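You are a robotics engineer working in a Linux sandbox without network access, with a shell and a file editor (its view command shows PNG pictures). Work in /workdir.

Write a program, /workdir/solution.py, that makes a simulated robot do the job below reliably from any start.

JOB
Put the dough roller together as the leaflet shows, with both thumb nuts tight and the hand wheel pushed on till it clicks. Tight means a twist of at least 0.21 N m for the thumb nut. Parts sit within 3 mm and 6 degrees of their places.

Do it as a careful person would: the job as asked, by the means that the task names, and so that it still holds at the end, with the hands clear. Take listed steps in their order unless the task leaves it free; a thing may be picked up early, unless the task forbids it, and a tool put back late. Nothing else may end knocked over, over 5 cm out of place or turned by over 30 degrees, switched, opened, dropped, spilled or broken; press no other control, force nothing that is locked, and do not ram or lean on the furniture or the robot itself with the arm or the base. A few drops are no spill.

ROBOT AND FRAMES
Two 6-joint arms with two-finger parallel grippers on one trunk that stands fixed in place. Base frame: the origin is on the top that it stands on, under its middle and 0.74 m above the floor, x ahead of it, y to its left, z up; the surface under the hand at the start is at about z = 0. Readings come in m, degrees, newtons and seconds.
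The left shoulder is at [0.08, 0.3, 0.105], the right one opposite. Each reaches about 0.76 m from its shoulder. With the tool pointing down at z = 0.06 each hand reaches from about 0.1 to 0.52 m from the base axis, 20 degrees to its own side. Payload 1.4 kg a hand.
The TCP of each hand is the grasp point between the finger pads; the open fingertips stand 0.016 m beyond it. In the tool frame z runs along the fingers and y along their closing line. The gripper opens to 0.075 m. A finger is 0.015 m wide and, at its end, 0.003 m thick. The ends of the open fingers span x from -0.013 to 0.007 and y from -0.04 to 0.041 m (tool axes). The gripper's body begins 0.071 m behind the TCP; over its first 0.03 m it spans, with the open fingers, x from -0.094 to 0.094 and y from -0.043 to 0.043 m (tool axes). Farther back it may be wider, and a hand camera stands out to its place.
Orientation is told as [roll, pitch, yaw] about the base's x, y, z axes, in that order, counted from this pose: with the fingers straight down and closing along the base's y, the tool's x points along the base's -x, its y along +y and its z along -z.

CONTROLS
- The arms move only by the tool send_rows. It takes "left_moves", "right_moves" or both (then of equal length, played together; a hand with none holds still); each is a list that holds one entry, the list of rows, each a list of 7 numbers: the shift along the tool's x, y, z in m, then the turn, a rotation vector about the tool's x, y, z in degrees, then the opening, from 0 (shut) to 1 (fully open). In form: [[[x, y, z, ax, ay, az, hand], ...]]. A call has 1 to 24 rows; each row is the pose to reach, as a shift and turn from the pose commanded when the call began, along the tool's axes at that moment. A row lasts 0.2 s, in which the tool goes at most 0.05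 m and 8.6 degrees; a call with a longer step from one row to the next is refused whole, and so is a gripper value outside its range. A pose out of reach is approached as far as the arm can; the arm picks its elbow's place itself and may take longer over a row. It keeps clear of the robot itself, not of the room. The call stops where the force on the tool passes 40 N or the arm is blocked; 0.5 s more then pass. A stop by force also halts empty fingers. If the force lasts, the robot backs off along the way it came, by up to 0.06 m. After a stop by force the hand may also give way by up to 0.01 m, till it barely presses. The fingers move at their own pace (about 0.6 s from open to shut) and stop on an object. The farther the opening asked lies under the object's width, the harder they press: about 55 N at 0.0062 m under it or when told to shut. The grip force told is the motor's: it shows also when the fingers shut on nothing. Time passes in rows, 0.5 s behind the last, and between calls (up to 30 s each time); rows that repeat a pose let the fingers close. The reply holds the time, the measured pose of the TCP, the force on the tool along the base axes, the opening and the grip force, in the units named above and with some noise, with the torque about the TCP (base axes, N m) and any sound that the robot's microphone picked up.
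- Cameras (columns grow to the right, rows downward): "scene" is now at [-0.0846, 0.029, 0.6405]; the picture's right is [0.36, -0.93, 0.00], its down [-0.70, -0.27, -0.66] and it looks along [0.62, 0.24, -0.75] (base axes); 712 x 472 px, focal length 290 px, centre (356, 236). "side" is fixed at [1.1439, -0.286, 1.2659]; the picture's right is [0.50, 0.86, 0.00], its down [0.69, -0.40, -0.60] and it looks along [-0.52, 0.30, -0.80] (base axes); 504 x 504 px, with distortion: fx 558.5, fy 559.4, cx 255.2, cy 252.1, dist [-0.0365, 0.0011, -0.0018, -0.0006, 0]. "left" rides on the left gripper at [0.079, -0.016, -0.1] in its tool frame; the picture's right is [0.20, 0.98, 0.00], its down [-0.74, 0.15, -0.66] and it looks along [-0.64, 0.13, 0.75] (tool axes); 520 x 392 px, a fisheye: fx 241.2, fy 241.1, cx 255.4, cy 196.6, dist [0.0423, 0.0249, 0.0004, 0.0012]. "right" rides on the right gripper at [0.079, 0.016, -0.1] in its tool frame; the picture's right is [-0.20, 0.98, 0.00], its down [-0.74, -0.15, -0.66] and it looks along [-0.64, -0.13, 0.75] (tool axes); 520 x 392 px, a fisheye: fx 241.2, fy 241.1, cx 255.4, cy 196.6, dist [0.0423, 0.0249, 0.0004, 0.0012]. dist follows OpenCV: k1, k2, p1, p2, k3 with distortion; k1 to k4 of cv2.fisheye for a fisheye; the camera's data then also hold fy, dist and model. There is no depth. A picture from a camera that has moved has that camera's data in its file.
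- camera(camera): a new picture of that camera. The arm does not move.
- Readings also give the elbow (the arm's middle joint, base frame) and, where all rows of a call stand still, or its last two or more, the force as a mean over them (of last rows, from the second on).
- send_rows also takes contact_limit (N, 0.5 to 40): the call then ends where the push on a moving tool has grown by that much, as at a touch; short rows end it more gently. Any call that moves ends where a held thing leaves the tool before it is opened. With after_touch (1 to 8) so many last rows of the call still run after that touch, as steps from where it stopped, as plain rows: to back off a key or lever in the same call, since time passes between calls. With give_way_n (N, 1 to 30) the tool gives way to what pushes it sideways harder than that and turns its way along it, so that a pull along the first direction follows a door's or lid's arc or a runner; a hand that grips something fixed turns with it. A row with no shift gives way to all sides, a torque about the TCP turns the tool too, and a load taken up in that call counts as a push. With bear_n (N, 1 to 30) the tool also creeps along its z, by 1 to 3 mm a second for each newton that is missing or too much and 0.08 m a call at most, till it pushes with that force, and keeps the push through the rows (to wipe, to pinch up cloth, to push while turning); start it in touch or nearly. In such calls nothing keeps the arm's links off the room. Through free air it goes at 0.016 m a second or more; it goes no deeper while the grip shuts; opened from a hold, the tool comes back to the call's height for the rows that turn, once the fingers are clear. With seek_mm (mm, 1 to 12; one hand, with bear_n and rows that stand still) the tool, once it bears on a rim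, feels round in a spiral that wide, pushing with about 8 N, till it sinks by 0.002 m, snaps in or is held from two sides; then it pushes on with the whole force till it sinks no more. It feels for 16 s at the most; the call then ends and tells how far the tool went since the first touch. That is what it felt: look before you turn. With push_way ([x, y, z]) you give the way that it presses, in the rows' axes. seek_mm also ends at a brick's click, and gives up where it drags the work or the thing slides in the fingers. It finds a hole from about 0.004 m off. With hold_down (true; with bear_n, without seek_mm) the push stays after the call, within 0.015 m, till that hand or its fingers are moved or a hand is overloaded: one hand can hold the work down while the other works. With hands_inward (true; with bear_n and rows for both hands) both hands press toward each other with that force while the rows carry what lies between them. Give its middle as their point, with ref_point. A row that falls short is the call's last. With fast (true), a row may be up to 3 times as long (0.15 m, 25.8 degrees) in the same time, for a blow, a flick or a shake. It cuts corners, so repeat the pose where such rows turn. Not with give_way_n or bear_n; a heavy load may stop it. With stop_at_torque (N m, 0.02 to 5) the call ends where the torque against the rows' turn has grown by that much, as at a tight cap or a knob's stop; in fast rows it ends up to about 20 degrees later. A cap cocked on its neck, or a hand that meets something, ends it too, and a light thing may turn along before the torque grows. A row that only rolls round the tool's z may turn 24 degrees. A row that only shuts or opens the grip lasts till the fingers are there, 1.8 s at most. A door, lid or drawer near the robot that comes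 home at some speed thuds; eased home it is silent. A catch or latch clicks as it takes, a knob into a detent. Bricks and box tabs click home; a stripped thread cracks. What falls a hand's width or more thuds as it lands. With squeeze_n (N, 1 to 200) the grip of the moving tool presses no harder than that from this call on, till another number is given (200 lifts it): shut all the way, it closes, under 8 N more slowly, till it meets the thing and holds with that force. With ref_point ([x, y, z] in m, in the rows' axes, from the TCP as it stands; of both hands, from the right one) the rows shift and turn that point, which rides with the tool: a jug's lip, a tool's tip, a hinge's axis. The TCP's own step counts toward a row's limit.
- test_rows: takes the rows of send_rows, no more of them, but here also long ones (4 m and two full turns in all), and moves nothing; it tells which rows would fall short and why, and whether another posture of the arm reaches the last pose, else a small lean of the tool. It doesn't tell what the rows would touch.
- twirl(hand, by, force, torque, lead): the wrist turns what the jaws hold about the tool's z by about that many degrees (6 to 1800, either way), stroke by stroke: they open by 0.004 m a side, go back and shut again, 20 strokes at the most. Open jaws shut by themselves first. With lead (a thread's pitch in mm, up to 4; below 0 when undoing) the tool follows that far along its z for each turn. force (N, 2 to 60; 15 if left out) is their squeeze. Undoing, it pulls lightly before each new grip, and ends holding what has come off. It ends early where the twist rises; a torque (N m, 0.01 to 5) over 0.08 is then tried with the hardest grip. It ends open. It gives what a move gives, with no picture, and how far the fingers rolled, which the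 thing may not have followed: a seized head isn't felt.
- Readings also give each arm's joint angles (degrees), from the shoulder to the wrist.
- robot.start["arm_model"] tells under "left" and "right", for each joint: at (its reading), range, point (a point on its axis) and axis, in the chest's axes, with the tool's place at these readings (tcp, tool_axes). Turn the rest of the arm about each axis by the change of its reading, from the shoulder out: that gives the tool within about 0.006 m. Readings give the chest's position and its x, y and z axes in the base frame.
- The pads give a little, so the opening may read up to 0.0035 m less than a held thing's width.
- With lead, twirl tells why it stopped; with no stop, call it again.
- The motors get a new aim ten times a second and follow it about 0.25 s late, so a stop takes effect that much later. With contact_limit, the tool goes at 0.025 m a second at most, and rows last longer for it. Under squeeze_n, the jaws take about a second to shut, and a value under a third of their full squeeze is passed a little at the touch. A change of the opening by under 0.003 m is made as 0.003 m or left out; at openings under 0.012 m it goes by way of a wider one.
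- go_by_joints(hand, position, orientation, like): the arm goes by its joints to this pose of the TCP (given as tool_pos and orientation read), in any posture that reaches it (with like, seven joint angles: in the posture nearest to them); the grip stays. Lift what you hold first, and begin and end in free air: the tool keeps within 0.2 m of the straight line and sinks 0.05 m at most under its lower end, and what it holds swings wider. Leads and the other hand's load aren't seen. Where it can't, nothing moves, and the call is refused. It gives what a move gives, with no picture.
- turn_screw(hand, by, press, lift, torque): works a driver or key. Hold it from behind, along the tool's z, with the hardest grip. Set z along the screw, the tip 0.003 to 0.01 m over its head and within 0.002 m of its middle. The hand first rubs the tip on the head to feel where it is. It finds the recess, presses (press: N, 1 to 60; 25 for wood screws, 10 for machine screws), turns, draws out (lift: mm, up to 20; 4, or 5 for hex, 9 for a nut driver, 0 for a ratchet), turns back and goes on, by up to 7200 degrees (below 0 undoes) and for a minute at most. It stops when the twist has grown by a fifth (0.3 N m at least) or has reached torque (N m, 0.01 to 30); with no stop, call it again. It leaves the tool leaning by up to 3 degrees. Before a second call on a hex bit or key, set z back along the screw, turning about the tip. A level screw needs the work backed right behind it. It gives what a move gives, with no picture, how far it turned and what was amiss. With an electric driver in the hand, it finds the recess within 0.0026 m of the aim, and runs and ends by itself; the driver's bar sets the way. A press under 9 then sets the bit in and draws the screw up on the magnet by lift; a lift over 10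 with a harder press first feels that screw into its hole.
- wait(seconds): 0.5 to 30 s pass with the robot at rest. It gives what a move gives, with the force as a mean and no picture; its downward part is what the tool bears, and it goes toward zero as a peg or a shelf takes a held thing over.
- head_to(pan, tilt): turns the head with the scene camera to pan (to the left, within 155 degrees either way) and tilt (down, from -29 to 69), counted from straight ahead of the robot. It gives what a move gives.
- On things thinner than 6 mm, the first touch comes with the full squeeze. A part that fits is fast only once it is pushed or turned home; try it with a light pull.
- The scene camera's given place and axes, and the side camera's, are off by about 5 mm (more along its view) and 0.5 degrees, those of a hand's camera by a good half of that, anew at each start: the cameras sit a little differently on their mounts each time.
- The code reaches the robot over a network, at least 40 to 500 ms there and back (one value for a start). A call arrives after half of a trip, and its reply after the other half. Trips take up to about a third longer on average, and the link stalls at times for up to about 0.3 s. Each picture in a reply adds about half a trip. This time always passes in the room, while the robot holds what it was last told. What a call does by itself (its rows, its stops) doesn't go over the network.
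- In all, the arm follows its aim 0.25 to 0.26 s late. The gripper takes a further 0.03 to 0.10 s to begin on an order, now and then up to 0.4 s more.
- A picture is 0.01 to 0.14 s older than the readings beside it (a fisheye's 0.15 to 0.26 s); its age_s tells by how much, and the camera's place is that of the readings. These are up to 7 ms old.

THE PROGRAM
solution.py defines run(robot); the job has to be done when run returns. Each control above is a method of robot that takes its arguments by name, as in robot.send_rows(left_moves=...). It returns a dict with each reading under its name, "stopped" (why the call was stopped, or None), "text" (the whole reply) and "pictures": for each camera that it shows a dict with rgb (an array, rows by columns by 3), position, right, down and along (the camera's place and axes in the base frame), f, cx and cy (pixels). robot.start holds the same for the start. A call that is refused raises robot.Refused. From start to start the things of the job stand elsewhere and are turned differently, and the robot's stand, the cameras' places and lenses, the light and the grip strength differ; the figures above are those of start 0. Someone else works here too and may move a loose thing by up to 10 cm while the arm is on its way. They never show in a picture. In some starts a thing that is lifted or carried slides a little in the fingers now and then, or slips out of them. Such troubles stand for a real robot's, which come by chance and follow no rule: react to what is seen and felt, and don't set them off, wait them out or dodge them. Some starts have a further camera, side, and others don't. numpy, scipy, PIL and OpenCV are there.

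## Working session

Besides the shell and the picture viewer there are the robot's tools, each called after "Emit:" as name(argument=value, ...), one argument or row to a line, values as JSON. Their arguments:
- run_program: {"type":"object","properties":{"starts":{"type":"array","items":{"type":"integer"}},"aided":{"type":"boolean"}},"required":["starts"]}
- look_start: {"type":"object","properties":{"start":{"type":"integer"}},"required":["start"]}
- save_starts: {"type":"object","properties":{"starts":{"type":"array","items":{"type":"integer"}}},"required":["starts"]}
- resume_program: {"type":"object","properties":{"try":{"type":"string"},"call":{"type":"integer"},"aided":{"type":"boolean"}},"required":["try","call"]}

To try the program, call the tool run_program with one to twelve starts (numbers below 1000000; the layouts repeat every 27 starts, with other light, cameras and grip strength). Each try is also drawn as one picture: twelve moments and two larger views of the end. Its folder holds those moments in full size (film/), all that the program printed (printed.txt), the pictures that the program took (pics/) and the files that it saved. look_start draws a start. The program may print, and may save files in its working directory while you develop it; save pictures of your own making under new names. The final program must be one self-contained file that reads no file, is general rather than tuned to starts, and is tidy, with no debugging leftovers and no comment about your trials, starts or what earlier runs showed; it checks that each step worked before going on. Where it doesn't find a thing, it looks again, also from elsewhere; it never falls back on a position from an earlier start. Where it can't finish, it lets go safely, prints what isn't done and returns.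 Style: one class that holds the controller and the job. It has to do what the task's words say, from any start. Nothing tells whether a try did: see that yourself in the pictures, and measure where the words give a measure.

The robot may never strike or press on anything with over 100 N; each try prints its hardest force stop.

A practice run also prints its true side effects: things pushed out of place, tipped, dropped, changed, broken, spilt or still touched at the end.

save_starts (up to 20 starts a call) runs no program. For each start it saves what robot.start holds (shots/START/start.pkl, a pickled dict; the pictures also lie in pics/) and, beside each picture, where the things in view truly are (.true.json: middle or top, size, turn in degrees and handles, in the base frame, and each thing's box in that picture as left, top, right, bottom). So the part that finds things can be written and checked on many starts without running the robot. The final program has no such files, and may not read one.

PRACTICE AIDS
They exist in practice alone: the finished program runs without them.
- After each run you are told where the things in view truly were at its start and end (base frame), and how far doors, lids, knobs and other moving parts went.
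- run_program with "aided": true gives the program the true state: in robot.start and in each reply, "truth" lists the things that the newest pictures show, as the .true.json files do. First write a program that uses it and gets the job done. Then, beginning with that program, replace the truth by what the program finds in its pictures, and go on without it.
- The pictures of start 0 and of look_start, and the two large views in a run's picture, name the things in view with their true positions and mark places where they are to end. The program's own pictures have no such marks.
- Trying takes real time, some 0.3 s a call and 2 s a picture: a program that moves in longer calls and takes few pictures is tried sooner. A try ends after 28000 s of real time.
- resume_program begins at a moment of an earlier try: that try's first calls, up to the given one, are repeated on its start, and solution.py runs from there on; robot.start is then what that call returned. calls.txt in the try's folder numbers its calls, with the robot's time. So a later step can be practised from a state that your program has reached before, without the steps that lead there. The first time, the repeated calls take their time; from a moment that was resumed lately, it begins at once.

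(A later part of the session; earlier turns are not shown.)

```bash
cd /workdir; cat src/d_vision.py
```

```text
# ---------------------------------------------------------------- pictures

def ramp(value, zero, one):
    return np.clip((value - zero) / (one - zero), 0, 1)


def view_of(picture):
    """A picture made ready for fitting: its lens, its colours, and where it is usable."""
    rgb = picture["rgb"].astype(np.float32)
    axes = np.array([picture["right"], picture["down"], picture["along"]], float).T
    view = Record(pose=pose(rot(rotvec(axes)), picture["position"]), fisheye=picture.get("model") == "fisheye",
                  focal=np.array([picture["f"], picture.get("fy", picture["f"])]),
                  centre=np.array([picture["cx"], picture["cy"]]), dist=picture.get("dist"), rgb=picture["rgb"],
                  sees=lambda P: P[:, 2] > 0.02)
    view.colour = cv2.GaussianBlur(rgb @ np.float32([[1 / 3, 1.2, 0.5], [1 / 3, -1.2, 0.5], [1 / 3, 0, -1]]), (0, 0), 0.6)
    view.free = np.zeros(rgb.shape[:2], np.uint8)
    view.free[2:-2, 2:-2] = 1
    if view.fisheye:
        view.free[norm(np.indices(rgb.shape[:2]).T - view.centre[::-1], axis=-1).T > 285] = 0
    view.whole = view.free.copy()
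    return view


def tints_of(view):
    """For each tint, how much each pixel looks like it rather than like the wooden table."""
    rgb, usable = view.rgb.astype(np.float32), view.free > 0
    r, g, b = np.moveaxis(np.log(cv2.GaussianBlur(rgb, (0, 0), 0.8) + 25), -1, 0)
    light, red, yellow = (r + g + b) / 3, 1.6 * (r - g), 1.2 * ((r + g) / 2 - b)
    grey = usable & (np.abs(red) < 0.22) & (np.abs(yellow) < 0.25) & (light > 4.0)
    if grey.sum() > 500:
        red, yellow = red - np.percentile(red[grey], 20), yellow - np.percentile(yellow[grey], 15)
    wood = np.float32(usable & (light > 4.3) & (red > 0.15) & (red < 0.75) & (yellow > 0.17) & (yellow < 1.6 * red) & (yellow > 0.8 * red))
    wide = [cv2.GaussianBlur(cv2.resize(wood * a, None, fx=0.25, fy=0.25, interpolation=cv2.INTER_AREA), (0, 0), 5)
            + 0.01 * np.median(a[wood > 0] if wood.any() else a) for a in (light, red, yellow, 1 + 0 * light)]
    table = [cv2.resize(a / wide[3], rgb.shape[1::-1]) for a in wide[:3]]
    light, hue = light - table[0], (red + yellow) / np.maximum(table[1] + table[2], 0.3)
    tints = np.zeros((6,) + rgb.shape[:2], np.float32)
    tints[WHITE] = ramp(hue, 0.65, 0.35) * ramp(yellow, -0.25, -0.15) * ramp(light, -0.2, 0.1)
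    tints[RED] = ramp(red - table[1], 0.1, 0.35) * ramp(red - yellow, 0.05, 0.2)
    tints[BLUE] = ramp(yellow, -0.05, -0.2)
    tints[BLACK] = ramp(hue + 0.5 * np.minimum(light + 0.2, 0), 0.7, 0.4) * ramp(yellow, -0.25, -0.1) * ramp(light, 0.15, -0.15)
    shine = ramp(light, 0.08, 0.22) * ramp(hue + light, 0.55, 0.8)
    tints[BRASS] = np.maximum(ramp(yellow - table[2], 0.12, 0.3), shine) * ramp(hue, 0.15, 0.35) * ramp(red - yellow, 0.3, 0.15)
    return tints


def project(view, P):
    """Pixels of points in the camera's frame."""
    if not view.fisheye:
        return P[..., :2] / np.maximum(P[..., 2:], 1e-3) * view.focal + view.centre
    off = np.hypot(P[..., 0], P[..., 1]) + 1e-12
    angle = np.minimum(np.arctan2(off, P[..., 2]), 1.4)
    bent = angle * np.polyval([*view.dist[::-1], 1], angle * angle)
    return P[..., :2] * (bent / off)[..., None] * view.focal + view.centre


def sample(image, pixels):
    flat = pixels.astype(np.float32).reshape(len(pixels), -1, 2)
    return cv2.remap(image, flat, None, cv2.INTER_LINEAR).reshape(pixels.shape[:-1] + image.shape[2:])


def finger_lines(side, width):
    return (FINGERS + np.array([[Y], [-Y]]) * width / 2) * [1, side, 1]


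def hide(view, P, border=2):
    """Marks the picture as unusable within the hull of these points (camera frame)."""
    hull = cv2.convexHull(np.int32(np.clip(project(view, P), -5000, 5000).round()))
    cv2.fillPoly(view.free, [hull], 0)
    cv2.polylines(view.free, [hull], True, 0, 2 * border)


def hide_hand(view, side, width, mount):
    share = np.linspace(0, 1, 5)[:, None, None]
    body = np.array([[8, -62, -68], [8, 0, -68], [8, 62, -68], [8, 62, -110], [8, -62, -110]]) / 1e3
    roots = [line[0] + np.array([[6, 0, 0], [-90, 0, 0], [6, -line[0, 1] * 1e3, 0], [-90, -line[0, 1] * 1e3, 0]]) / 1e3
             for line in finger_lines(side, width)]
    for corners in (*finger_lines(side, width), body, *roots):
        hide(view, apply(inv(mount), (corners * share + np.roll(corners, 1, 0) * (1 - share)).reshape(-1, 3)))


def hide_balls(view, balls):
    """Marks the picture as unusable behind these balls (base frame)."""
    P = apply(inv(view.pose), balls[:, :3])
    for pixel, depth, radius in zip(project(view, P), P[:, 2], balls[:, 3]):
        if depth > 0.1 and norm(pixel) < 3000:
            cv2.circle(view.free, tuple(map(int, pixel)), int(1.15 * view.focal[0] * radius / depth + 4), 0, -1)


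def past_fingers(P, eye, width):
    """Which points (tool frame) the hand's camera sees beside or before the fingers."""
    seen = P[:, 2] > -0.06
    for axis, level in ((0, 0.007), (1, width / 2), (1, -width / 2)):
        share = (level - eye[axis]) / (P[:, axis] - eye[axis] + 1e-12)
        x, y, z = (eye + share[:, None] * (P - eye)).T * 1e3
        thick = np.interp(-z, [-15, 12, 50], [3, 8, 24])
        inside = (z < 16) & (x < 7.5) & (x > np.interp(-z, [-16, 2, 33, 68], [-6, -22, -48, -82]))
        inside &= (np.abs(y) > 500 * width - 0.8) & (np.abs(y) < 500 * width + thick + 1)
        seen &= ~(inside & (share > 0) & (share < 1.004))
    return seen


def finger_edges(side, width):
    """Points on the fingers' outlines: place, tangent and weight, as edges_in gives them."""
    P, tangent = [], []
    for line, (k, count) in product(finger_lines(side, width), ((0, 5), (1, 20), (2, 10), (4, 14), (5, 10))):
        P.append(line[k] + np.linspace(0.1, 0.9, count)[:, None] * (line[k + 1] - line[k]))
        tangent.append(np.tile(0.002 * unit(line[k + 1] - line[k]), (count, 1)))
    return np.vstack(P), np.vstack(tangent), np.ones(sum(map(len, P)))


def find_mount(view, side, width):
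    """Where the hand's camera sits in the tool frame, from the fingers that it sees."""
    nominal = inv(np.diag([1, side, 1, 1]) @ MOUNT @ np.diag([side, 1, 1, 1]))
    edges = P, tangent, _ = finger_edges(side, width)
    pixels = project(view, apply(nominal, P))
    normals = unit(project(view, apply(nominal, P + 0.01 * tangent)) - pixels)[:, ::-1] * [1, -1]
    middles = pixels.reshape(2, -1, 2).mean(1).repeat(len(P) // 2, 0)
    normals *= np.sign(((pixels - middles) * normals).sum(1))[:, None]
    shifts = np.array(list(product(np.arange(-0.012, 0.0121, 0.0015), repeat=3)))
    pixels = project(view, apply(nominal, P + shifts[:, None]))
    light = np.log(cv2.GaussianBlur(view.colour[..., 0], (0, 0), 1.0) + 15)
    contrast = np.clip(sample(light, pixels + 2 * normals) - sample(light, pixels - 2 * normals), -0.3, 0.3).mean(1)
    found = align(view, edges, nominal @ shift(shifts[contrast.argmax()]), nominal, variance(3, 3, 3, 0.2, 0.2, 0.2), (3, 2, 2, 1.5))
    return inv(found.pose), found.quality


def edges_in(view, shape, T, others=()):
    """The visible edge points of a shape at pose T; `others` are (shape, pose) that may hide them. Camera frame."""
    index, P, _ = seen_edges(shape, inv(T)[:3, 3])
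    rays = apply(T, P)
    keep = np.flatnonzero((sample(view.free, project(view, rays)) > 0) & view.sees(rays)) if len(P) else index
    for other, where in others:
        back = inv(where)
        keep = keep[ray_hits(other, back[:3, 3], rays[keep] @ back[:3, :3].T).min(1) > 0.997]
    return P[keep], shape.tangent[index[keep]] * shape.step, shape.weight[index[keep]]


def match(view, pixels, normals, reach):
    """The offset along each normal to the likeliest edge in the picture, and how clear that edge is."""
    step = 0.5 if reach < 4 else 1.0
    across = np.arange(-reach - 1.5 * step - 0.5, reach + 1.5 * step + 0.51, step)
    along = np.multiply.outer([-1.0, 0, 1], normals[:, ::-1] * [1, -1]).swapaxes(0, 1)
    strip = sample(view.colour, pixels[:, None, None] + across[:, None, None] * normals[:, None, None] + along[:, None]).mean(2)
    k = round(1 / step)
    slope = norm(strip[:, k:] - strip[:, :-k], axis=-1) / (strip[..., 0].mean(1, keepdims=True) + 25)
    across = (across[k:] + across[:-k]) / 2
    peak = (slope[:, 1:-1] >= slope[:, 2:]) & (slope[:, 1:-1] > slope[:, :-2])
    best = (peak * np.sqrt(np.minimum(slope[:, 1:-1], 0.2)) * np.exp(-(across[1:-1] / reach) ** 2)).argmax(1) + 1
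    rows = np.arange(len(best))
    a, b, c = (slope[rows, best + k] for k in (-1, 0, 1))
    offset = across[best] + step * np.clip(0.5 * (a - c) / (a - 2 * b + c - 1e-9), -0.5, 0.5)
    return offset, ramp(b, 0.015, 0.075) * peak[rows, best - 1] * (sample(view.free, pixels + offset[:, None] * normals) > 0)


def align(view, edges, T, prior, spread, reaches):
    """Moves pose T till the edge points lie on the picture's edges. `spread` is the prior's covariance.

    A seventh unknown lets the outline swell by a fraction of a pixel, as blur makes it do."""
    P, tangent, weight = edges
    if len(P) < 8:
        return Record(pose=T, quality=0.0, support=0.0, information=np.zeros((6, 6)))
    stiffness = np.eye(7) / 0.2 ** 2
    stiffness[:6, :6] = np.linalg.inv(spread)
    for reach in reaches:
        Q = apply(T, P)
        pixels = project(view, Q)
        run = (project(view, Q + 0.01 * tangent @ T[:3, :3].T) - pixels) * 100
        normals = unit(run)[:, ::-1] * [1, -1]
        offset, clear = match(view, pixels, normals, reach)
        share = weight * np.minimum(1, norm(run, axis=1) / 2)
        slope = np.stack([((project(view, Q + 1e-5 * e) - pixels) * normals).sum(1) * 1e5 for e in T[:3, :3].T], 1)
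        swell = (slope * (P - P.mean(0))).sum(1)
        J = np.column_stack([slope, np.cross(P, slope), unit(swell) * np.sqrt(len(P))])
        back, d = np.r_[gap(np.eye(4), inv(T) @ prior), 0], np.zeros(7)
        for scale in (0.6, 0.6, 0.25, 0.25, 0.25):
            trust = share * clear / (1 + ((offset - J @ d) / max(0.5, reach * scale)) ** 2) ** 2
            H = (J.T * trust) @ J
            d = np.linalg.solve(H + stiffness, J.T @ (trust * offset) + stiffness @ back)
        T = T @ twist(d[:6])
    support = (share * clear * (np.abs(offset - J @ d) < 0.8)).sum()
    return Record(pose=T, quality=support / share.sum(), support=support,
                  information=H[:6, :6] - np.outer(H[6, :6], H[6, :6]) / (H[6, 6] + stiffness[6, 6]))


def fit(view, shape, T, spread, others=(), prior=None):
    prior = T if prior is None else prior
    for reaches in ((4, 3, 3), (2, 2, 1.5)):
        found = align(view, edges_in(view, shape, T, others), T, prior, spread, reaches)
        T = found.pose
    return found


def agreement(view, shape, poses, depth):
    """For each pose (camera frame), how well the colours change across the shape's outline."""
    eyes = inv(poses)[:, :3, 3] - shape.centre
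    _, first, group = np.unique(np.round(np.column_stack([4 * unit(eyes), 2 * np.log2(norm(eyes, axis=1))])),
                                axis=0, return_index=True, return_inverse=True)
    marks = np.float32([outline(shape, eye + shape.centre) for eye in eyes[first]])[group]
    poses, stack, score, usable = np.float32(poses), view.tints.reshape(6, -1), 0, True
    height, width = view.free.shape
    for way in (-1, 1):
        pixels = project(view, apply(poses, marks[..., :3] + way * depth * marks[..., 3:6]))
        cell = np.int32(np.clip(pixels[..., 1] + 0.5, 0, height - 1)) * width + np.int32(np.clip(pixels[..., 0] + 0.5, 0, width - 1))
        score, usable = score - way * stack[marks[..., 6].astype(int), cell], usable & (view.free.ravel()[cell] > 0)
    return (score * usable).sum(1) / np.maximum(usable.sum(1), 0.6 * usable.shape[1])


def climb(view, shape, poses, spread, rounds=5, count=300):
    """A random search round these poses (camera frame), narrowing as it goes. Gives the best and its score."""
    random, root = np.random.default_rng(0), np.linalg.cholesky(spread + 1e-14 * np.eye(6))
    pixel = norm(apply(poses[0], shape.centre)) / view.focal[0]
    reach = np.sqrt(np.diag(spread)[:3].max() + np.diag(spread)[3:].max() * shape.extent.max() ** 2 / 2)
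    for k in range(rounds):
        steps = random.normal(size=(count, 6)) @ root.T * 0.55 ** k
        poses = np.concatenate([poses, poses[np.arange(count) % len(poses)] @ pose(rot(steps[:, 3:]), steps[:, :3])])
        score = agreement(view, shape, poses, float(np.clip(reach * 0.55 ** k / 2, 1.5 * pixel, 0.008)))
        poses = poses[np.argsort(-score)[:8]]
    return poses[0], score.max()


def variance(*sigma):
    """A pose's covariance from its spread: three lengths in mm, three angles in degrees."""
    return np.diag(np.r_[np.array(sigma[:3]) / 1e3, rad(sigma[3:])] ** 2)


def spot(view, kind, centre, radius, count, allowed=None):
    """Looks for things of a kind that stand on the table round `centre`. Gives fits in the base frame, best first."""
    shape, rest, eye = SHAPES[kind], RESTS[kind], inv(view.pose)
    size = norm(shape.extent[:2])
    step = float(np.clip(size / 6, 0.005, 0.012))
    grid = np.array(list(product(np.arange(-radius, radius + step, step), repeat=2))) + centre[:2]
    main = max(shape.solids, key=lambda s: (s.tint != PLAIN) * s.half.prod() * (norm(s.mid[:2]) < 0.02))
    grid = np.column_stack([grid, 0 * grid[:, 0] + apply(rest, main.mid)[2]])
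    pixels = project(view, apply(eye, grid)).reshape(round(len(grid) ** 0.5), -1, 2)
    likely = np.where(sample(view.free, pixels) > 0, sample(view.tints[main.tint], pixels), size > 0.15).ravel() > 0.3
    grid = grid[likely | (kind in ("leaflet", "frame"))]
    grid = grid[allowed(grid)] if allowed and len(grid) else grid
    if not len(grid):
        return []
    period = PERIODS.get(kind, 2 * np.pi)
    yaws = np.arange(-period / 2, period / 2, min(1.6 * step / size, 0.5))
    pick = np.random.default_rng(0).permutation(len(grid) * len(yaws))[:30000]
    spots = np.column_stack([grid[pick // len(yaws), :2], yaws[pick % len(yaws)]])
    poses = eye @ planar(*spots.T) @ rest
    score = np.concatenate([agreement(view, shape, poses[k:k + 3000], min(0.8 * step, 0.008)) for k in range(0, len(poses), 3000)])
    turn = np.degrees(yaws[1] - yaws[0]) if len(yaws) > 1 else 0.1
    level = np.kron(np.eye(2), rest[:3, :3].T)
    found = []
    while len(found) < count and score.max() > 0.15:
        close = norm(spots[:, :2] - spots[score.argmax(), :2], axis=1) < max(0.03, 0.35 * size)
        tries, left = [], np.where(close, score, -1)
        while len(tries) < 3 and left.max() > 0.65 * score.max():
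            best = left.argmax()
            T, colour = climb(view, shape, poses[best:best + 1], level @ variance(*[step * 1e3] * 2, 1.5, 0, 0, turn) @ level.T, 4, 150)
            tries.append(fit(view, shape, T, level @ variance(5, 5, 2, 0.5, 0.5, 8) @ level.T))
            tries[-1].colour = colour
            left[np.abs(wrap(spots[:, 2] - spots[best, 2], period)) < 0.6] = -1
        found.append(max(tries, key=lambda f: f.quality + 2 * f.colour))
        found[-1].pose = view.pose @ found[-1].pose
        score[close] = -1
    return sorted(found, key=lambda f: -f.quality - f.colour)
```

```bash
cd /workdir; cat src/e_hand.py src/f_control.py
```

```text
# ---------------------------------------------------------------- the hand's bulk, and ways to hold things

def hand_balls(side, width):
    """Rows of place (tool frame) and radius that fill the hand."""
    rows = [(x, y, -85.5, 14.5) for x, y in product(np.linspace(-80, -7, 6), np.linspace(-29, 29, 5))]
    for t in np.linspace(0, 1, 9):
        rows += [(-89 + 91 * t, y, -76, 5) for y in (-38, 38)] + [(x, -38 + 76 * t, -76, 5) for x in (-89, 2)]
    rows += [(-44, 0, z, 30) for z in (-120, -145)] + [(89, -18 * side, -112, 20)] + [(x, 0, -135, 14) for x in (0, 30, 60)]
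    for z, r in ((13.5, 2), (9, 2), (4.5, 2.2), (0, 2.4), (-6, 3), (-13, 3.8), (-22, 5.5), (-33, 7.5), (-46, 10), (-60, 11)):
        far = np.interp(-z, [-15.3, 2, 33, 68], [-4, -20, -46, -80])
        rows += [(x, s * (500 * width + r), z, r) for x in np.linspace(7 - r, far + r, 5) for s in (-1, 1)]
    return np.array(rows) / 1e3


def link_balls(points):
    """Balls along the arm's links, from the points on its joints' axes."""
    balls = []
    for first, radius, count in ((1, 0.045, 7), (2, 0.04, 8), (3, 0.04, 3)):
        share = np.linspace(0, 1, count)[:, None]
        P = points[..., first, None, :] * (1 - share) + points[..., first + 1, None, :] * share
        balls.append(np.concatenate([P, 0 * P[..., :1] + radius], -1))
    return np.concatenate(balls, -2)


def room_for(P, radius, obstacles, enough=0.03):
    """The least distance of each set of balls from the obstacles, which are (shape, pose)."""
    radius = np.broadcast_to(radius, P.shape[:-1])
    room = np.full(P.shape[:-1], enough)
    low, high = P.reshape(-1, 3).min(0), P.reshape(-1, 3).max(0)
    for shape, T in obstacles:
        middle = apply(T, shape.centre)
        if norm(middle - np.clip(middle, low, high)) < norm(shape.extent) + radius.max() + enough:
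            local = (P - middle) @ T[:3, :3]
            near = (np.abs(local) - shape.extent).max(-1) < radius + enough
            room[near] = np.minimum(room[near], distance(shape, local[near] + shape.centre) - radius[near])
    return room.min(-1)


TIP = np.array([0.001, 0, 0.012])


def holds(points, headings, leans, best_lean, tilts=(0,)):
    """Tool poses in a part's frame with the fingertips at these points (mm), and how awkward each is."""
    rows = np.array([(*p, h, lean, t) for p, h, lean, t in product(points, headings, leans, tilts)])
    R = Rotation.from_euler("ZXY", rows[:, [3, 5, 4]] * [1, 1, -1], degrees=True).as_matrix() @ DOWN
    return pose(R, rows[:, :3] / 1e3 - R @ TIP), ((rows[:, 4] - best_lean) / 50) ** 2 + (rows[:, 5] / 40) ** 2


def turned(axis, degrees):
    return pose(rot(np.outer(rad(degrees), axis)))


def handling(grasps, width, entry, turns, fall=0.0, way=Z, mass=0.0, turn_cost=0.0):
    """How a kind of part is held (`width`) and where it begins to engage (`entry`, along `way` from its seat).

    `turns` are the ways round in which it may go in, and `fall` is how far it may slide home by itself."""
    return Record(grasps=grasps[0], cost=grasps[1], width=width / 1e3, entry=entry / 1e3, turns=turns, fall=fall / 1e3,
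                  way=way, mass=mass, turn_cost=turn_cost + np.zeros(len(turns)))


LEANS, HALF_TURN = range(-40, 56, 5), turned(Z, [0, 180])
LOWER_AXIS = SLOT_FLOOR + BRASS_HEIGHT
UPPER_AXIS = LOWER_AXIS + BLUE_HEIGHT
ROLLER = handling(holds([(0, 5, -11)], (-90, 90), LEANS, -15, range(-30, 31, 10)), 44, 13, turned(Y, range(-50, 51, 10)))
HANDLING = {
    "bearing": handling(holds([(0, 0, 11)], (0, 180), LEANS, 10), 25.4, POST_TOP - SLOT_FLOOR, HALF_TURN, 45),
    "block": handling(holds([(0, 0, 30)], (0, 180), LEANS, 10), 25.4, POST_TOP - LOWER_AXIS, HALF_TURN, 20),
    "cap": handling(holds([(0, 0, 16)], (0, 180), LEANS, 10), 25.4, POST_TOP - UPPER_AXIS, HALF_TURN, 15),
    "drive roller": ROLLER, "upper roller": ROLLER,
    "bridge": handling(holds([(0, 0, 11)], (-90, 90), LEANS, -15), 22, STUD_TOP - POST_TOP,
                       (turned(Y, [0, -4, -8, -12])[:, None] @ HALF_TURN).reshape(-1, 4, 4), 8,
                       turn_cost=np.repeat([0, 0.6, 1.2, 2.0], 2)),
    "nut": handling(holds([(0, 0, 7.5)], range(0, 360, 20), range(0, 56, 5), 20), 32, STUD_TOP - POST_TOP - BRIDGE_PLATE,
                    turned(Z, range(0, 360, 20))),
    "plate": handling(holds([(0, 0, 7)], (-90, 90), LEANS, -15), 55, REST_PIN_TOP - REST_TOP, HALF_TURN, 5),
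    "wheel": handling(holds([(-29, 0, 5)], (0,), range(10, 61, 5), 25), 16, 20, turned(Y, range(-30, 31, 10)), way=-Y),
}

# The leaflet's steps: a kind of part, and its seats in the frame.
STEPS = [(kind, [shift(np.array(seat) / 1e3) for seat in seats]) for kind, seats in (
    ("bearing", [(0, s * CHEEK, SLOT_FLOOR) for s in (1, -1)]),
    ("drive roller", [(0, 0, LOWER_AXIS)]),
    ("block", [(0, s * CHEEK, LOWER_AXIS) for s in (1, -1)]),
    ("upper roller", [(0, 0, UPPER_AXIS)]),
    ("cap", [(0, s * CHEEK, UPPER_AXIS) for s in (1, -1)]),
    ("bridge", [(0, 0, POST_TOP)]),
    ("nut", [(STUD, s * CHEEK, POST_TOP + BRIDGE_PLATE) for s in (1, -1)]),
    ("plate", [(s * PLATE_X, 0, REST_TOP) for s in (1, -1)]),
    ("wheel", [(0, -145, LOWER_AXIS)]))]


# ---------------------------------------------------------------- the controller and the job

PLAY = rad([0.5, 1.1, 1.0, 1.2, 1.1, 0.8])          # how far a joint's aim must lead before friction lets it go
SCATTER = rad([0.15, 0.2, 0.3, 0.15, 0.1, 0.1])     # how exactly a joint then stops
STIFFNESS = np.array([80.0, 80, 80, 10, 10, 10])    # N m per radian
UNMODELLED = np.diag(np.r_[rad([0.2] * 6), 0, 0] ** 2)
LIFT = np.array([0.0, -1, 0, 0, 0, 0])
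TOUCH, MARGIN = 0.0015, 0.025


class Trouble(Exception):
    """Something that the job can't get past."""


class Assembler:
    def __init__(self, robot):
        self.robot = robot
        self.arms = [Record(name=name, side=side, held=None, opening=FULL_OPENING, lead=np.array([-PLAY, PLAY]),
                            error=np.zeros(8), doubt=np.diag(np.r_[rad([1.5, 1.2, 1.2, 3.5, 2, 2]), 0.006, 0.006] ** 2))
                     for name, side in (("left", 1), ("right", -1))]
        self.things, self.fitted, self.fixtures, self.mistaken = [], [], [], []
        self.frame = None
        self.take(robot.start)

    # ------------------------------------------------------------ where the arms are
    # A posture holds the joints as the motors read them. `error` is what the cameras show them to be off by.

    def take(self, reply):
        self.reply = reply
        for arm in self.arms:
            R = Rotation.from_euler("xyz", reply[arm.name + "_orientation"], degrees=True).as_matrix() @ DOWN
            arm.q, arm.width = inverse(arm.side, pose(R, reply[arm.name + "_tool_pos"])), reply[arm.name + "_width"]
            if np.isnan(arm.q).any():
                angles = np.delete(reply[arm.name + "_joint angles"], 2) - 90 * np.eye(6)[4]
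                arm.q = rad(angles) * [-arm.side, 1, 1, 1, arm.side, -arm.side]

    def tool(self, arm, q=None):
        return shift([*arm.error[6:], 0]) @ forward(arm.side, (arm.q if q is None else q) + arm.error[:6])[0]

    def posture(self, arm, T):
        return inverse(arm.side, shift([*-arm.error[6:], 0]) @ T) - arm.error[:6]

    def motion(self, arm, point, q=None):
        """How each joint moves and turns a point that rides with the tool."""
        return jacobian(arm.side, (arm.q if q is None else q) + arm.error[:6], point - [*arm.error[6:], 0])

    def balls(self, arm, q, width):
        T, points, _ = forward(arm.side, q + arm.error[:6])
        hand = hand_balls(arm.side, width)
        P = apply(T, hand[:, :3])
        hand = np.concatenate([P, np.broadcast_to(hand[:, 3:], P.shape[:-1] + (1,))], -1)
        return np.concatenate([hand, link_balls(points)], -2) + [*arm.error[6:], 0, 0]

    def obstacles(self, without=None):
        return self.fixtures + [(SHAPES[t.kind], t.pose) for t in self.things + self.fitted
                                if t is not without and not any(t is arm.held for arm in self.arms)]

    def room(self, arm, q, width, without=None, floor=-0.01):
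        """For each posture, how far the arm and what it holds stay from everything else."""
        balls = self.balls(arm, q, width)
        if arm.held and arm.held is not without:
            P = SHAPES[arm.held.kind].P
            P = apply(self.tool(arm, q) @ arm.held.grip, P[::len(P) // 250 + 1])
            balls = np.concatenate([balls, np.concatenate([P, 0 * P[..., :1]], -1)], -2)
        height = (balls[..., 2] - balls[..., 3]).min(-1) - floor
        return np.minimum(height, room_for(balls[..., :3], balls[..., 3], self.obstacles(without)))

    # ------------------------------------------------------------ moving

    def bend(self, arm, q, force, point):
        """How far the aim must lie beyond a posture for this force at a point."""
        return np.asarray(force) @ self.motion(arm, point, q)[:3] / STIFFNESS

    def sag(self, arm, q):
        if not arm.held:
            return 0 * q
        return self.bend(arm, q, 9.8 * HANDLING[arm.held.kind].mass * Z, (self.tool(arm, q) @ arm.held.grip)[:3, 3])

    def rest(self, arm, q):
        """The aim at which no joint wants to leave a posture."""
        return q + arm.lead.mean(0) + self.sag(arm, q)

    def anchor(self, arm):
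        """Sets the aim anew where the arm stands, since rows count from the aim."""
        arm.aim = np.clip(self.rest(arm, arm.q), LOW + 0.01, HIGH - 0.01)
        T = forward(arm.side, arm.aim)[0]
        self.take(self.robot.go_by_joints(
            hand=arm.name, position=T[:3, 3].tolist(), like=list(self.reply[arm.name + "_joint angles"]),
            orientation=Rotation.from_matrix(T[:3, :3] @ DOWN).as_euler("xyz", degrees=True).tolist()))

    def play(self, arm, aims, pace=1.0, **options):
        """Leads the arm's aim through these joint angles. False if something stopped it."""
        rows = [arm.aim]
        for aim in np.clip(aims, LOW + 0.002, HIGH - 0.002):
            T = forward(arm.side, np.linspace(rows[-1], aim, 9))[0]
            steps = gap(T[:-1], T[1:])
            count = 8 * max(norm(steps[:, :3], axis=1).max() / 0.045, norm(steps[:, 3:], axis=1).max() / rad(7.2),
                            np.abs(aim - rows[-1]).max() / rad(80)) / pace
            rows += list(np.linspace(rows[-1], aim, int(count) + 2)[1:])
        for first in range(1, len(rows), 24):
            part = np.array(rows[first - 1:first + 24])
            T = forward(arm.side, part)[0]
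            steps = gap(np.eye(4), inv(T[0]) @ T[1:])
            moves = np.column_stack([steps[:, :3], np.degrees(steps[:, 3:]), [arm.opening / FULL_OPENING] * len(steps)])
            self.take(self.robot.send_rows(**{arm.name + "_moves": [moves.tolist()]}, **options))
            arm.aim = part[-1]
            if self.reply["stopped"]:
                self.anchor(arm)
                return False
        return True

    def follow(self, arm, path, pace=1.0, pause=0, push=0.0, free=True):
        """Goes through postures, leading each joint by its play, and relaxes at the end."""
        aims, last, way = [], arm.q, np.zeros(6)
        for q in path:
            before, way = way, np.where(np.abs(q - last) > rad(0.03), np.sign(q - last), 0)
            lead = arm.lead.mean(0) + way * (arm.lead[1] - arm.lead[0]) / 2
            if (way != before).any():
                aims.append(last + lead + self.sag(arm, last))
            aims += [q + lead + self.sag(arm, q)] * (1 + pause)
            last, run = q, np.abs(q - last)
        aims += [aims[-1] + push] * (3 - pause) + [self.rest(arm, last)]
        arrived = self.play(arm, aims, pace)
        miss = last - arm.q
        if arrived and free:
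            for row, sign in zip(arm.lead, (-1, 1)):
                row += 0.35 * np.clip(miss, -0.01, 0.01) * (way == sign) * (run > rad(0.6))
        return arrived

    def glide(self, arm, T, pace=0.5, **options):
        """Takes the tool straight to a pose."""
        start = self.tool(arm)
        path = self.posture(arm, between(start, T, int(norm(T[:3, 3] - start[:3, 3]) / 0.02) + 1))
        if np.isnan(path[-1]).any():
            return False
        return self.follow(arm, path[~np.isnan(path).any(1)], pace, **options)

    def trim(self, arm, T, point, tolerance, tries=4):
        """Brings the tool to a pose with as few joints as will do. `point` (tool frame) is what has to be right."""
        scale = 1 / np.sqrt(np.diag(tolerance))
        for _ in range(tries):
            here = self.tool(arm) @ shift(point)
            miss = gap(here, T @ shift(point)) * scale
            if np.abs(miss).max() < 1:
                return True
            J, options = self.motion(arm, here[:3, 3]) * scale[:, None], []
            for used in np.array(list(product((False, True), repeat=6)))[1:]:
                change = np.zeros(6)
                change[used] = np.linalg.solve(J[:, used].T @ J[:, used] + 400 * np.eye(used.sum()), J[:, used].T @ miss)
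                change = np.clip(arm.q + change, LOW + 0.02, HIGH - 0.02) * used - arm.q * used
                options.append((norm(miss - J @ change) ** 2 + norm(J * SCATTER * used) ** 2, change))
            self.follow(arm, [arm.q + min(options, key=lambda option: option[0])[1]])
        return False

    def route(self, arm, goal):
        """Postures that lead to the goal clear of everything: straight, over the top, or by a detour."""
        start, random = arm.q, np.random.default_rng(0)
        ends = self.room(arm, np.array([start, goal]), arm.opening, floor=0.04)

        def shortfall(path):
            q = np.vstack([np.linspace(a, b, int(np.abs(b - a).max() / 0.025) + 2) for a, b in zip([start] + path, path)])
            P = self.tool(arm, q)[:, :3, 3]
            gone = np.r_[0, np.cumsum(norm(np.diff(P, axis=0), axis=1))]
            need = np.minimum(MARGIN, np.minimum(ends[0] + 0.15 * gone, ends[1] + 0.15 * (gone[-1] - gone)) - 0.002)
            return (need - self.room(arm, q, arm.opening, floor=0.04)).max()

        def routes():
            yield [goal]
            for a, b in sorted(product(range(5), repeat=2), key=sum)[1:]:
                yield [start + rad(10) * a * LIFT] * (a > 0) + [goal + rad(10) * b * LIFT] * (b > 0) + [goal]
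            for _ in range(150):
                via = [q + random.uniform(5, 35) * rad(LIFT + random.normal(size=6) * [0.3, 0, 0.5, 0.7, 0.5, 0.7]) for q in (start, goal)]
                yield [np.clip(q, LOW + 0.05, HIGH - 0.05) for q in via] + [goal]

        best = (np.inf, None)
        for path in routes():
            best = min(best, (shortfall(path), path), key=lambda option: option[0])
            if best[0] <= 0:
                break
        return best[1]

    def travel(self, arm, goal):
        for other in self.arms:
            if other is not arm and np.abs(other.q - self.parked(other)).max() > 0.1:
                self.follow(other, self.route(other, self.parked(other)), pause=1)
        return self.follow(arm, self.route(arm, goal), pause=1)

    def parked(self, arm, heading=75):
        return rad([heading * arm.side, -15, 100, 70, 0, 0])

    def set_fingers(self, arm, opening):
        arm.opening = min(opening, FULL_OPENING)
        self.play(arm, [arm.aim] * 4)

    # ------------------------------------------------------------ looking

    def look(self, arm):
        view = view_of(self.robot.camera(camera=arm.name)["pictures"][arm.name])
        hide_hand(view, arm.side, arm.width, arm.mount)
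        view.pose, view.tints = self.tool(arm) @ arm.mount, tints_of(view)
        return view

    def look_round(self, pan, tilt):
        self.take(self.robot.head_to(pan=pan, tilt=tilt))
        return self.robot.camera(camera="scene")["pictures"]["scene"]

    def scene_view(self, picture):
        view = view_of(picture)
        for arm in self.arms:
            hide_balls(view, self.balls(arm, arm.q, arm.width))
        view.tints = tints_of(view)
        return view

    def screens(self, arm, view, without):
        """What may hide a thing in this view, in the camera's frame."""
        eye = inv(view.pose)
        screens = [(shape, eye @ T) for shape, T in self.obstacles() if T is not without and shape is not SHAPES["leaflet"]]
        return screens + ([(SHAPES[arm.held.kind], inv(arm.mount) @ arm.held.grip)] if arm and arm.held else [])

    def sight(self, arm, view, shape, T, doubt):
        """Fits a thing that stands at about T, and learns from it how far the arm's readings are off."""
        H = -np.kron(np.eye(2), T[:3, :3].T) @ np.column_stack([self.motion(arm, T[:3, 3]), np.eye(6)[:, :2]])
        spread = H @ (arm.doubt + UNMODELLED) @ H.T + doubt
        expected, others = inv(view.pose) @ T, self.screens(arm, view, T)
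        found = fit(view, shape, expected, spread, others)
        if found.quality < 0.85:
            found = max(found, fit(view, shape, climb(view, shape, expected[None], 2 * spread)[0], spread, others, expected),
                        key=lambda f: f.quality)
        d = gap(np.eye(4), inv(expected) @ found.pose)
        found.surprise = d @ np.linalg.solve(spread, d)
        if found.quality < 0.55 or found.support < 25 or found.surprise > 40:
            return None
        gain = arm.doubt @ H.T @ np.linalg.inv(spread)
        arm.error = arm.error + gain @ d
        arm.doubt = arm.doubt - gain @ (spread - np.linalg.inv(found.information + np.linalg.inv(spread))) @ gain.T + 0.02 * UNMODELLED
        view.pose = self.tool(arm) @ arm.mount
        return view.pose @ found.pose

    def sight_frame(self, arm, view):
        seen = self.sight(arm, view, SHAPES["frame"], self.frame, variance(0.5, 0.5, 0.3, 0.05, 0.05, 0.1))
        if seen is not None:
            arm.frame = seen
        return seen is not None

    def sight_held(self, arm, view):
        """Finds how the held part sits in the fingers."""
        thing, eye = arm.held, inv(arm.mount)
        shape, expected = SHAPES[thing.kind], eye @ thing.grip
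        close = Record(**vars(view) | {"free": view.whole, "sees": lambda P: past_fingers(apply(arm.mount, P), arm.mount[:3, 3], arm.width)})
        others = [(other, inv(view.pose) @ T) for other, T in self.obstacles()]
        back = inv(thing.grip)
        carry = np.kron(np.eye(2), back[:3, :3])
        carry[:3, 3:] = np.cross(back[:3, 3], back[:3, :3].T).T
        spread = carry @ variance(2, 1, 2, 1.5, 4, 1.5) @ carry.T
        found = fit(close, shape, expected, spread, others)
        if found.quality < 0.8:
            found = max(found, fit(close, shape, climb(view, shape, expected[None], 6 * spread)[0], spread, others), key=lambda f: f.quality)
        if found.quality > 0.4:
            thing.grip = arm.mount @ found.pose
        return found.quality > 0.4
```

```bash
cd /workdir; cat src/g_job.py
```

```text
    # ------------------------------------------------------------ finding the parts

    def open_table(self, P):
        """Which places may hold a loose part."""
        free = (np.abs(apply(inv(self.frame), P)[:, :2]) > [0.104, 0.14]).any(1) & (norm(P[:, :2], axis=1) > 0.07)
        reach = np.min([norm((P - arm_base(arm.side))[:, :2], axis=1) for arm in self.arms], 0)
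        for shape, T in self.fixtures:
            if shape is SHAPES["leaflet"]:
                free &= (apply(inv(T), P)[:, 0] < 0) | (np.abs(apply(inv(T), P)[:, 1]) > 0.212)
        return free & (reach > 0.07) & (reach < 0.8)

    def missing(self, family):
        return sum(len(seats) for kind, seats in STEPS if kind in family) - sum(t.kind in family for t in self.things + self.fitted)

    def identify(self, view, family, T):
        """Which of two look-alikes stands at a pose."""
        spread, fits = variance(2, 2, 1, 0.3, 0.3, 2), []
        for kind in family:
            found = fit(view, SHAPES[kind], inv(view.pose) @ T, spread)
            fits.append((found.support * found.quality, kind))
        return max(fits)[1]

    def survey(self, view, centre=(0.3, 0.1), radius=0.7):
        """Adds the loose parts that this view shows and that aren't known yet."""
        for shape, T in self.fixtures[:1]:
            for solid in shape.solids[1:]:
                hide(view, apply(inv(view.pose) @ T, solid.mid + solid.half * list(product((-1, 1), repeat=3))), 1)
        for family in FAMILIES:
            if self.missing(family) <= 0:
                continue
            for found in spot(view, family[0], np.array(centre), radius, len(family) * 2 + 2, self.open_table):
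                P = apply(found.pose, SHAPES[family[0]].P[::10])
                taken = room_for(P[None], 0.0, self.obstacles())[0] < 0.002
                known = any(kind in family and norm(place - found.pose[:3, 3]) < 0.02 for kind, place in self.mistaken)
                if self.missing(family) > 0 and not taken and not known and found.quality > 0.65 and found.colour > 0.5:
                    self.things.append(Record(kind=self.identify(view, family, found.pose), pose=found.pose))

    def search(self, kind):
        """Looks about, with the head and then with the hands, till a part of this kind is known."""
        left, right = self.arms
        for arm, heading in ((None, 0), (left, 35), (None, -50), (left, -40), (right, 20), (None, 50), (left, 75),
                             (right, 65), (left, -85), (left, 0), (right, -30), (right, 115)):
            if any(t.kind == kind for t in self.things):
                return
            if arm:
                self.travel(arm, self.parked(arm, heading * arm.side))
                self.survey(self.look(arm))
            else:
                self.travel(left, self.parked(left))
                self.survey(self.scene_view(self.look_round(heading, 55)))
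        if not any(t.kind == kind for t in self.things):
            raise Trouble(f"no {kind} was found")

    def confirm(self, arm, view, thing):
        """Finds a loose part anew from close by; it may have been moved, or mistaken."""
        family = next(f for f in FAMILIES if thing.kind in f)
        shape, level = SHAPES[thing.kind], np.kron(np.eye(2), thing.pose[:3, :3].T)
        doubt = level @ variance(7, 7, 0.7, 0.3, 0.3, 5) @ level.T
        seen = self.sight(arm, view, shape, thing.pose, doubt)
        if seen is None:
            self.things = [t for t in self.things if t is not thing]
            return False
        thing.pose = seen
        thing.kind = self.identify(view, family, seen)
        return True

    # ------------------------------------------------------------ planning

    def ease(self, arm, tools):
        """How well each tool pose suits the joints: 0 at best, and -inf if it can't be reached."""
        q = self.posture(arm, tools)
        slack = np.nan_to_num(np.minimum(q - LOW, HIGH - q).min(-1), nan=-1)
        return np.where(slack > rad(2), -ramp(slack, rad(10), rad(2)) ** 2, -np.inf)

    def merit(self, arm, tools, width, thing):
        """The same, with the room round the hand."""
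        merit = self.ease(arm, tools)
        able = np.isfinite(merit)
        if able.any():
            room = self.room(arm, self.posture(arm, tools[able]), width, thing)
            merit[able] += np.where(room > TOUCH, -2 * ramp(room, 0.01, TOUCH) ** 2, -np.inf)
        return merit

    def taking(self, arm, thing, T):
        """The merit of each grasp of a part that stands at T."""
        how = HANDLING[thing.kind]
        return sum(self.merit(arm, shift(rise * Z) @ T @ how.grasps, min(how.width + 0.02, FULL_OPENING), thing) for rise in (0, 0.05)) / 2

    def release(self, arm, thing, seats, grasps):
        """How far short of its seat a part has to be let go with these grasps, and the merit of that."""
        how = HANDLING[thing.kind]
        falls = np.arange(0, how.fall + 1e-6, 0.003)
        merit = np.array([self.merit(arm, self.frame @ shift(fall * how.way) @ seats @ grasps, how.width + 0.005, thing) - 25 * fall
                          for fall in falls])
        return falls[merit.argmax(0)], merit.max(0)

    def giving(self, arm, thing, seat):
        """For each grasp, the best way round to put the part in, and its merit."""
        how = HANDLING[thing.kind]
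        seats = seat @ how.turns
        above = self.frame @ shift((how.entry + 0.012) * how.way) @ seats[:, None] @ how.grasps
        merit = self.ease(arm, above) - how.turn_cost[:, None]
        turn, grasp = np.nonzero(merit >= np.maximum(np.sort(merit, 0)[-min(4, len(seats))], -99))
        merit[:] = -np.inf
        if len(turn):
            merit[turn, grasp] = (self.merit(arm, above[turn, grasp], how.width, thing) - how.turn_cost[turn]
                                  + self.release(arm, thing, seats[turn], how.grasps[grasp])[1])
        return seats[merit.argmax(0)], merit.max(0) - how.cost

    def plan(self, thing, gives):
        """The best way to take a part: straight to its seat, or first to a place on the table where it can be."""
        how = HANDLING[thing.kind]
        takes = [self.taking(arm, thing, thing.pose) for arm in self.arms]
        direct = np.array([take + give for take, (_, give) in zip(takes, gives)])
        k, grasp = np.unravel_index(direct.argmax(), direct.shape)
        best = Record(merit=direct.max(), arm=self.arms[k], thing=thing, grasp=how.grasps[grasp], seat=gives[k][0][grasp], stop=None)
        if best.merit > max(give.max() for _, give in gives) - 1.5 or thing.kind not in ("bearing", "block", "cap", "nut", "plate", "bridge"):
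            return best
        spots = np.array(list(product(np.arange(0.12, 0.5, 0.04), np.arange(-0.3, 0.7, 0.04), [0])))
        spots = spots[self.open_table(spots)]
        stops = planar(spots[:, None, 0], spots[:, None, 1], 0 * spots[:, :1] + np.arange(0, np.pi, np.pi / 8)).reshape(-1, 4, 4)
        P = SHAPES[thing.kind].P
        room = room_for(apply(stops, P[::len(P) // 40]), 0.0, self.obstacles(thing), 0.04)
        stops, room = stops[room > 0.025], room[room > 0.025]

        def rated(merits):
            return np.array([[self.ease(arm, stops @ how.grasps[n]) + merit[n] for n in np.argsort(-merit)[:12]]
                             for arm, merit in zip(self.arms, merits)]).max((0, 1))

        firsts, seconds = [take - how.cost / 4 for take in takes], [give for _, give in gives]
        rough = rated(firsts) + rated(seconds) + 20 * room - norm(stops[:, :3, 3] - self.frame[:3, 3] + 0.15 * X, axis=1)
        for stop in stops[np.argsort(-rough)[:12 * np.isfinite(rough).any()]]:
            there = np.array([self.taking(arm, thing, stop) for arm in self.arms])
            first = there + firsts
            merit = first.max() + (there + seconds).max() - 1.5
            if merit > best.merit + 0.1:
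                k, grasp = np.unravel_index(first.argmax(), first.shape)
                best = Record(merit=merit, arm=self.arms[k], thing=thing, grasp=how.grasps[grasp], seat=None, stop=stop)
        return best

    def get_ready(self):
        """Finds the frame, learns where the hands' cameras sit, and lifts the hands clear."""
        pictures = self.robot.start["pictures"]
        self.find_frame(pictures["scene"])

    def find_frame(self, picture):
        view = self.scene_view(picture)
        for found in spot(view, "frame", np.array([0.38, 0.12]), 0.25, 2)[:1]:
            yaw = wrap(yaw_of(found.pose), np.pi)
            self.frame = planar(*found.pose[:2, 3], yaw)
            self.fixtures = [(SHAPES["frame"], self.frame), (shape_of([rod(2, 0, 0, 45, 0, 650)], 0.05), np.eye(4))]
            return found

    def find_leaflet(self, view):
        for found in spot(view, "leaflet", apply(self.frame, [0.15, 0.15, 0]), 0.15, 3):
            if abs(wrap(yaw_of(found.pose) - yaw_of(self.frame))) < 0.5:
                self.fixtures.append((SHAPES["leaflet"], found.pose))
                return found


FAMILIES = [("drive roller", "upper roller"), ("wheel",), ("plate",), ("bridge",), ("block",), ("bearing", "cap"), ("nut",)]
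```

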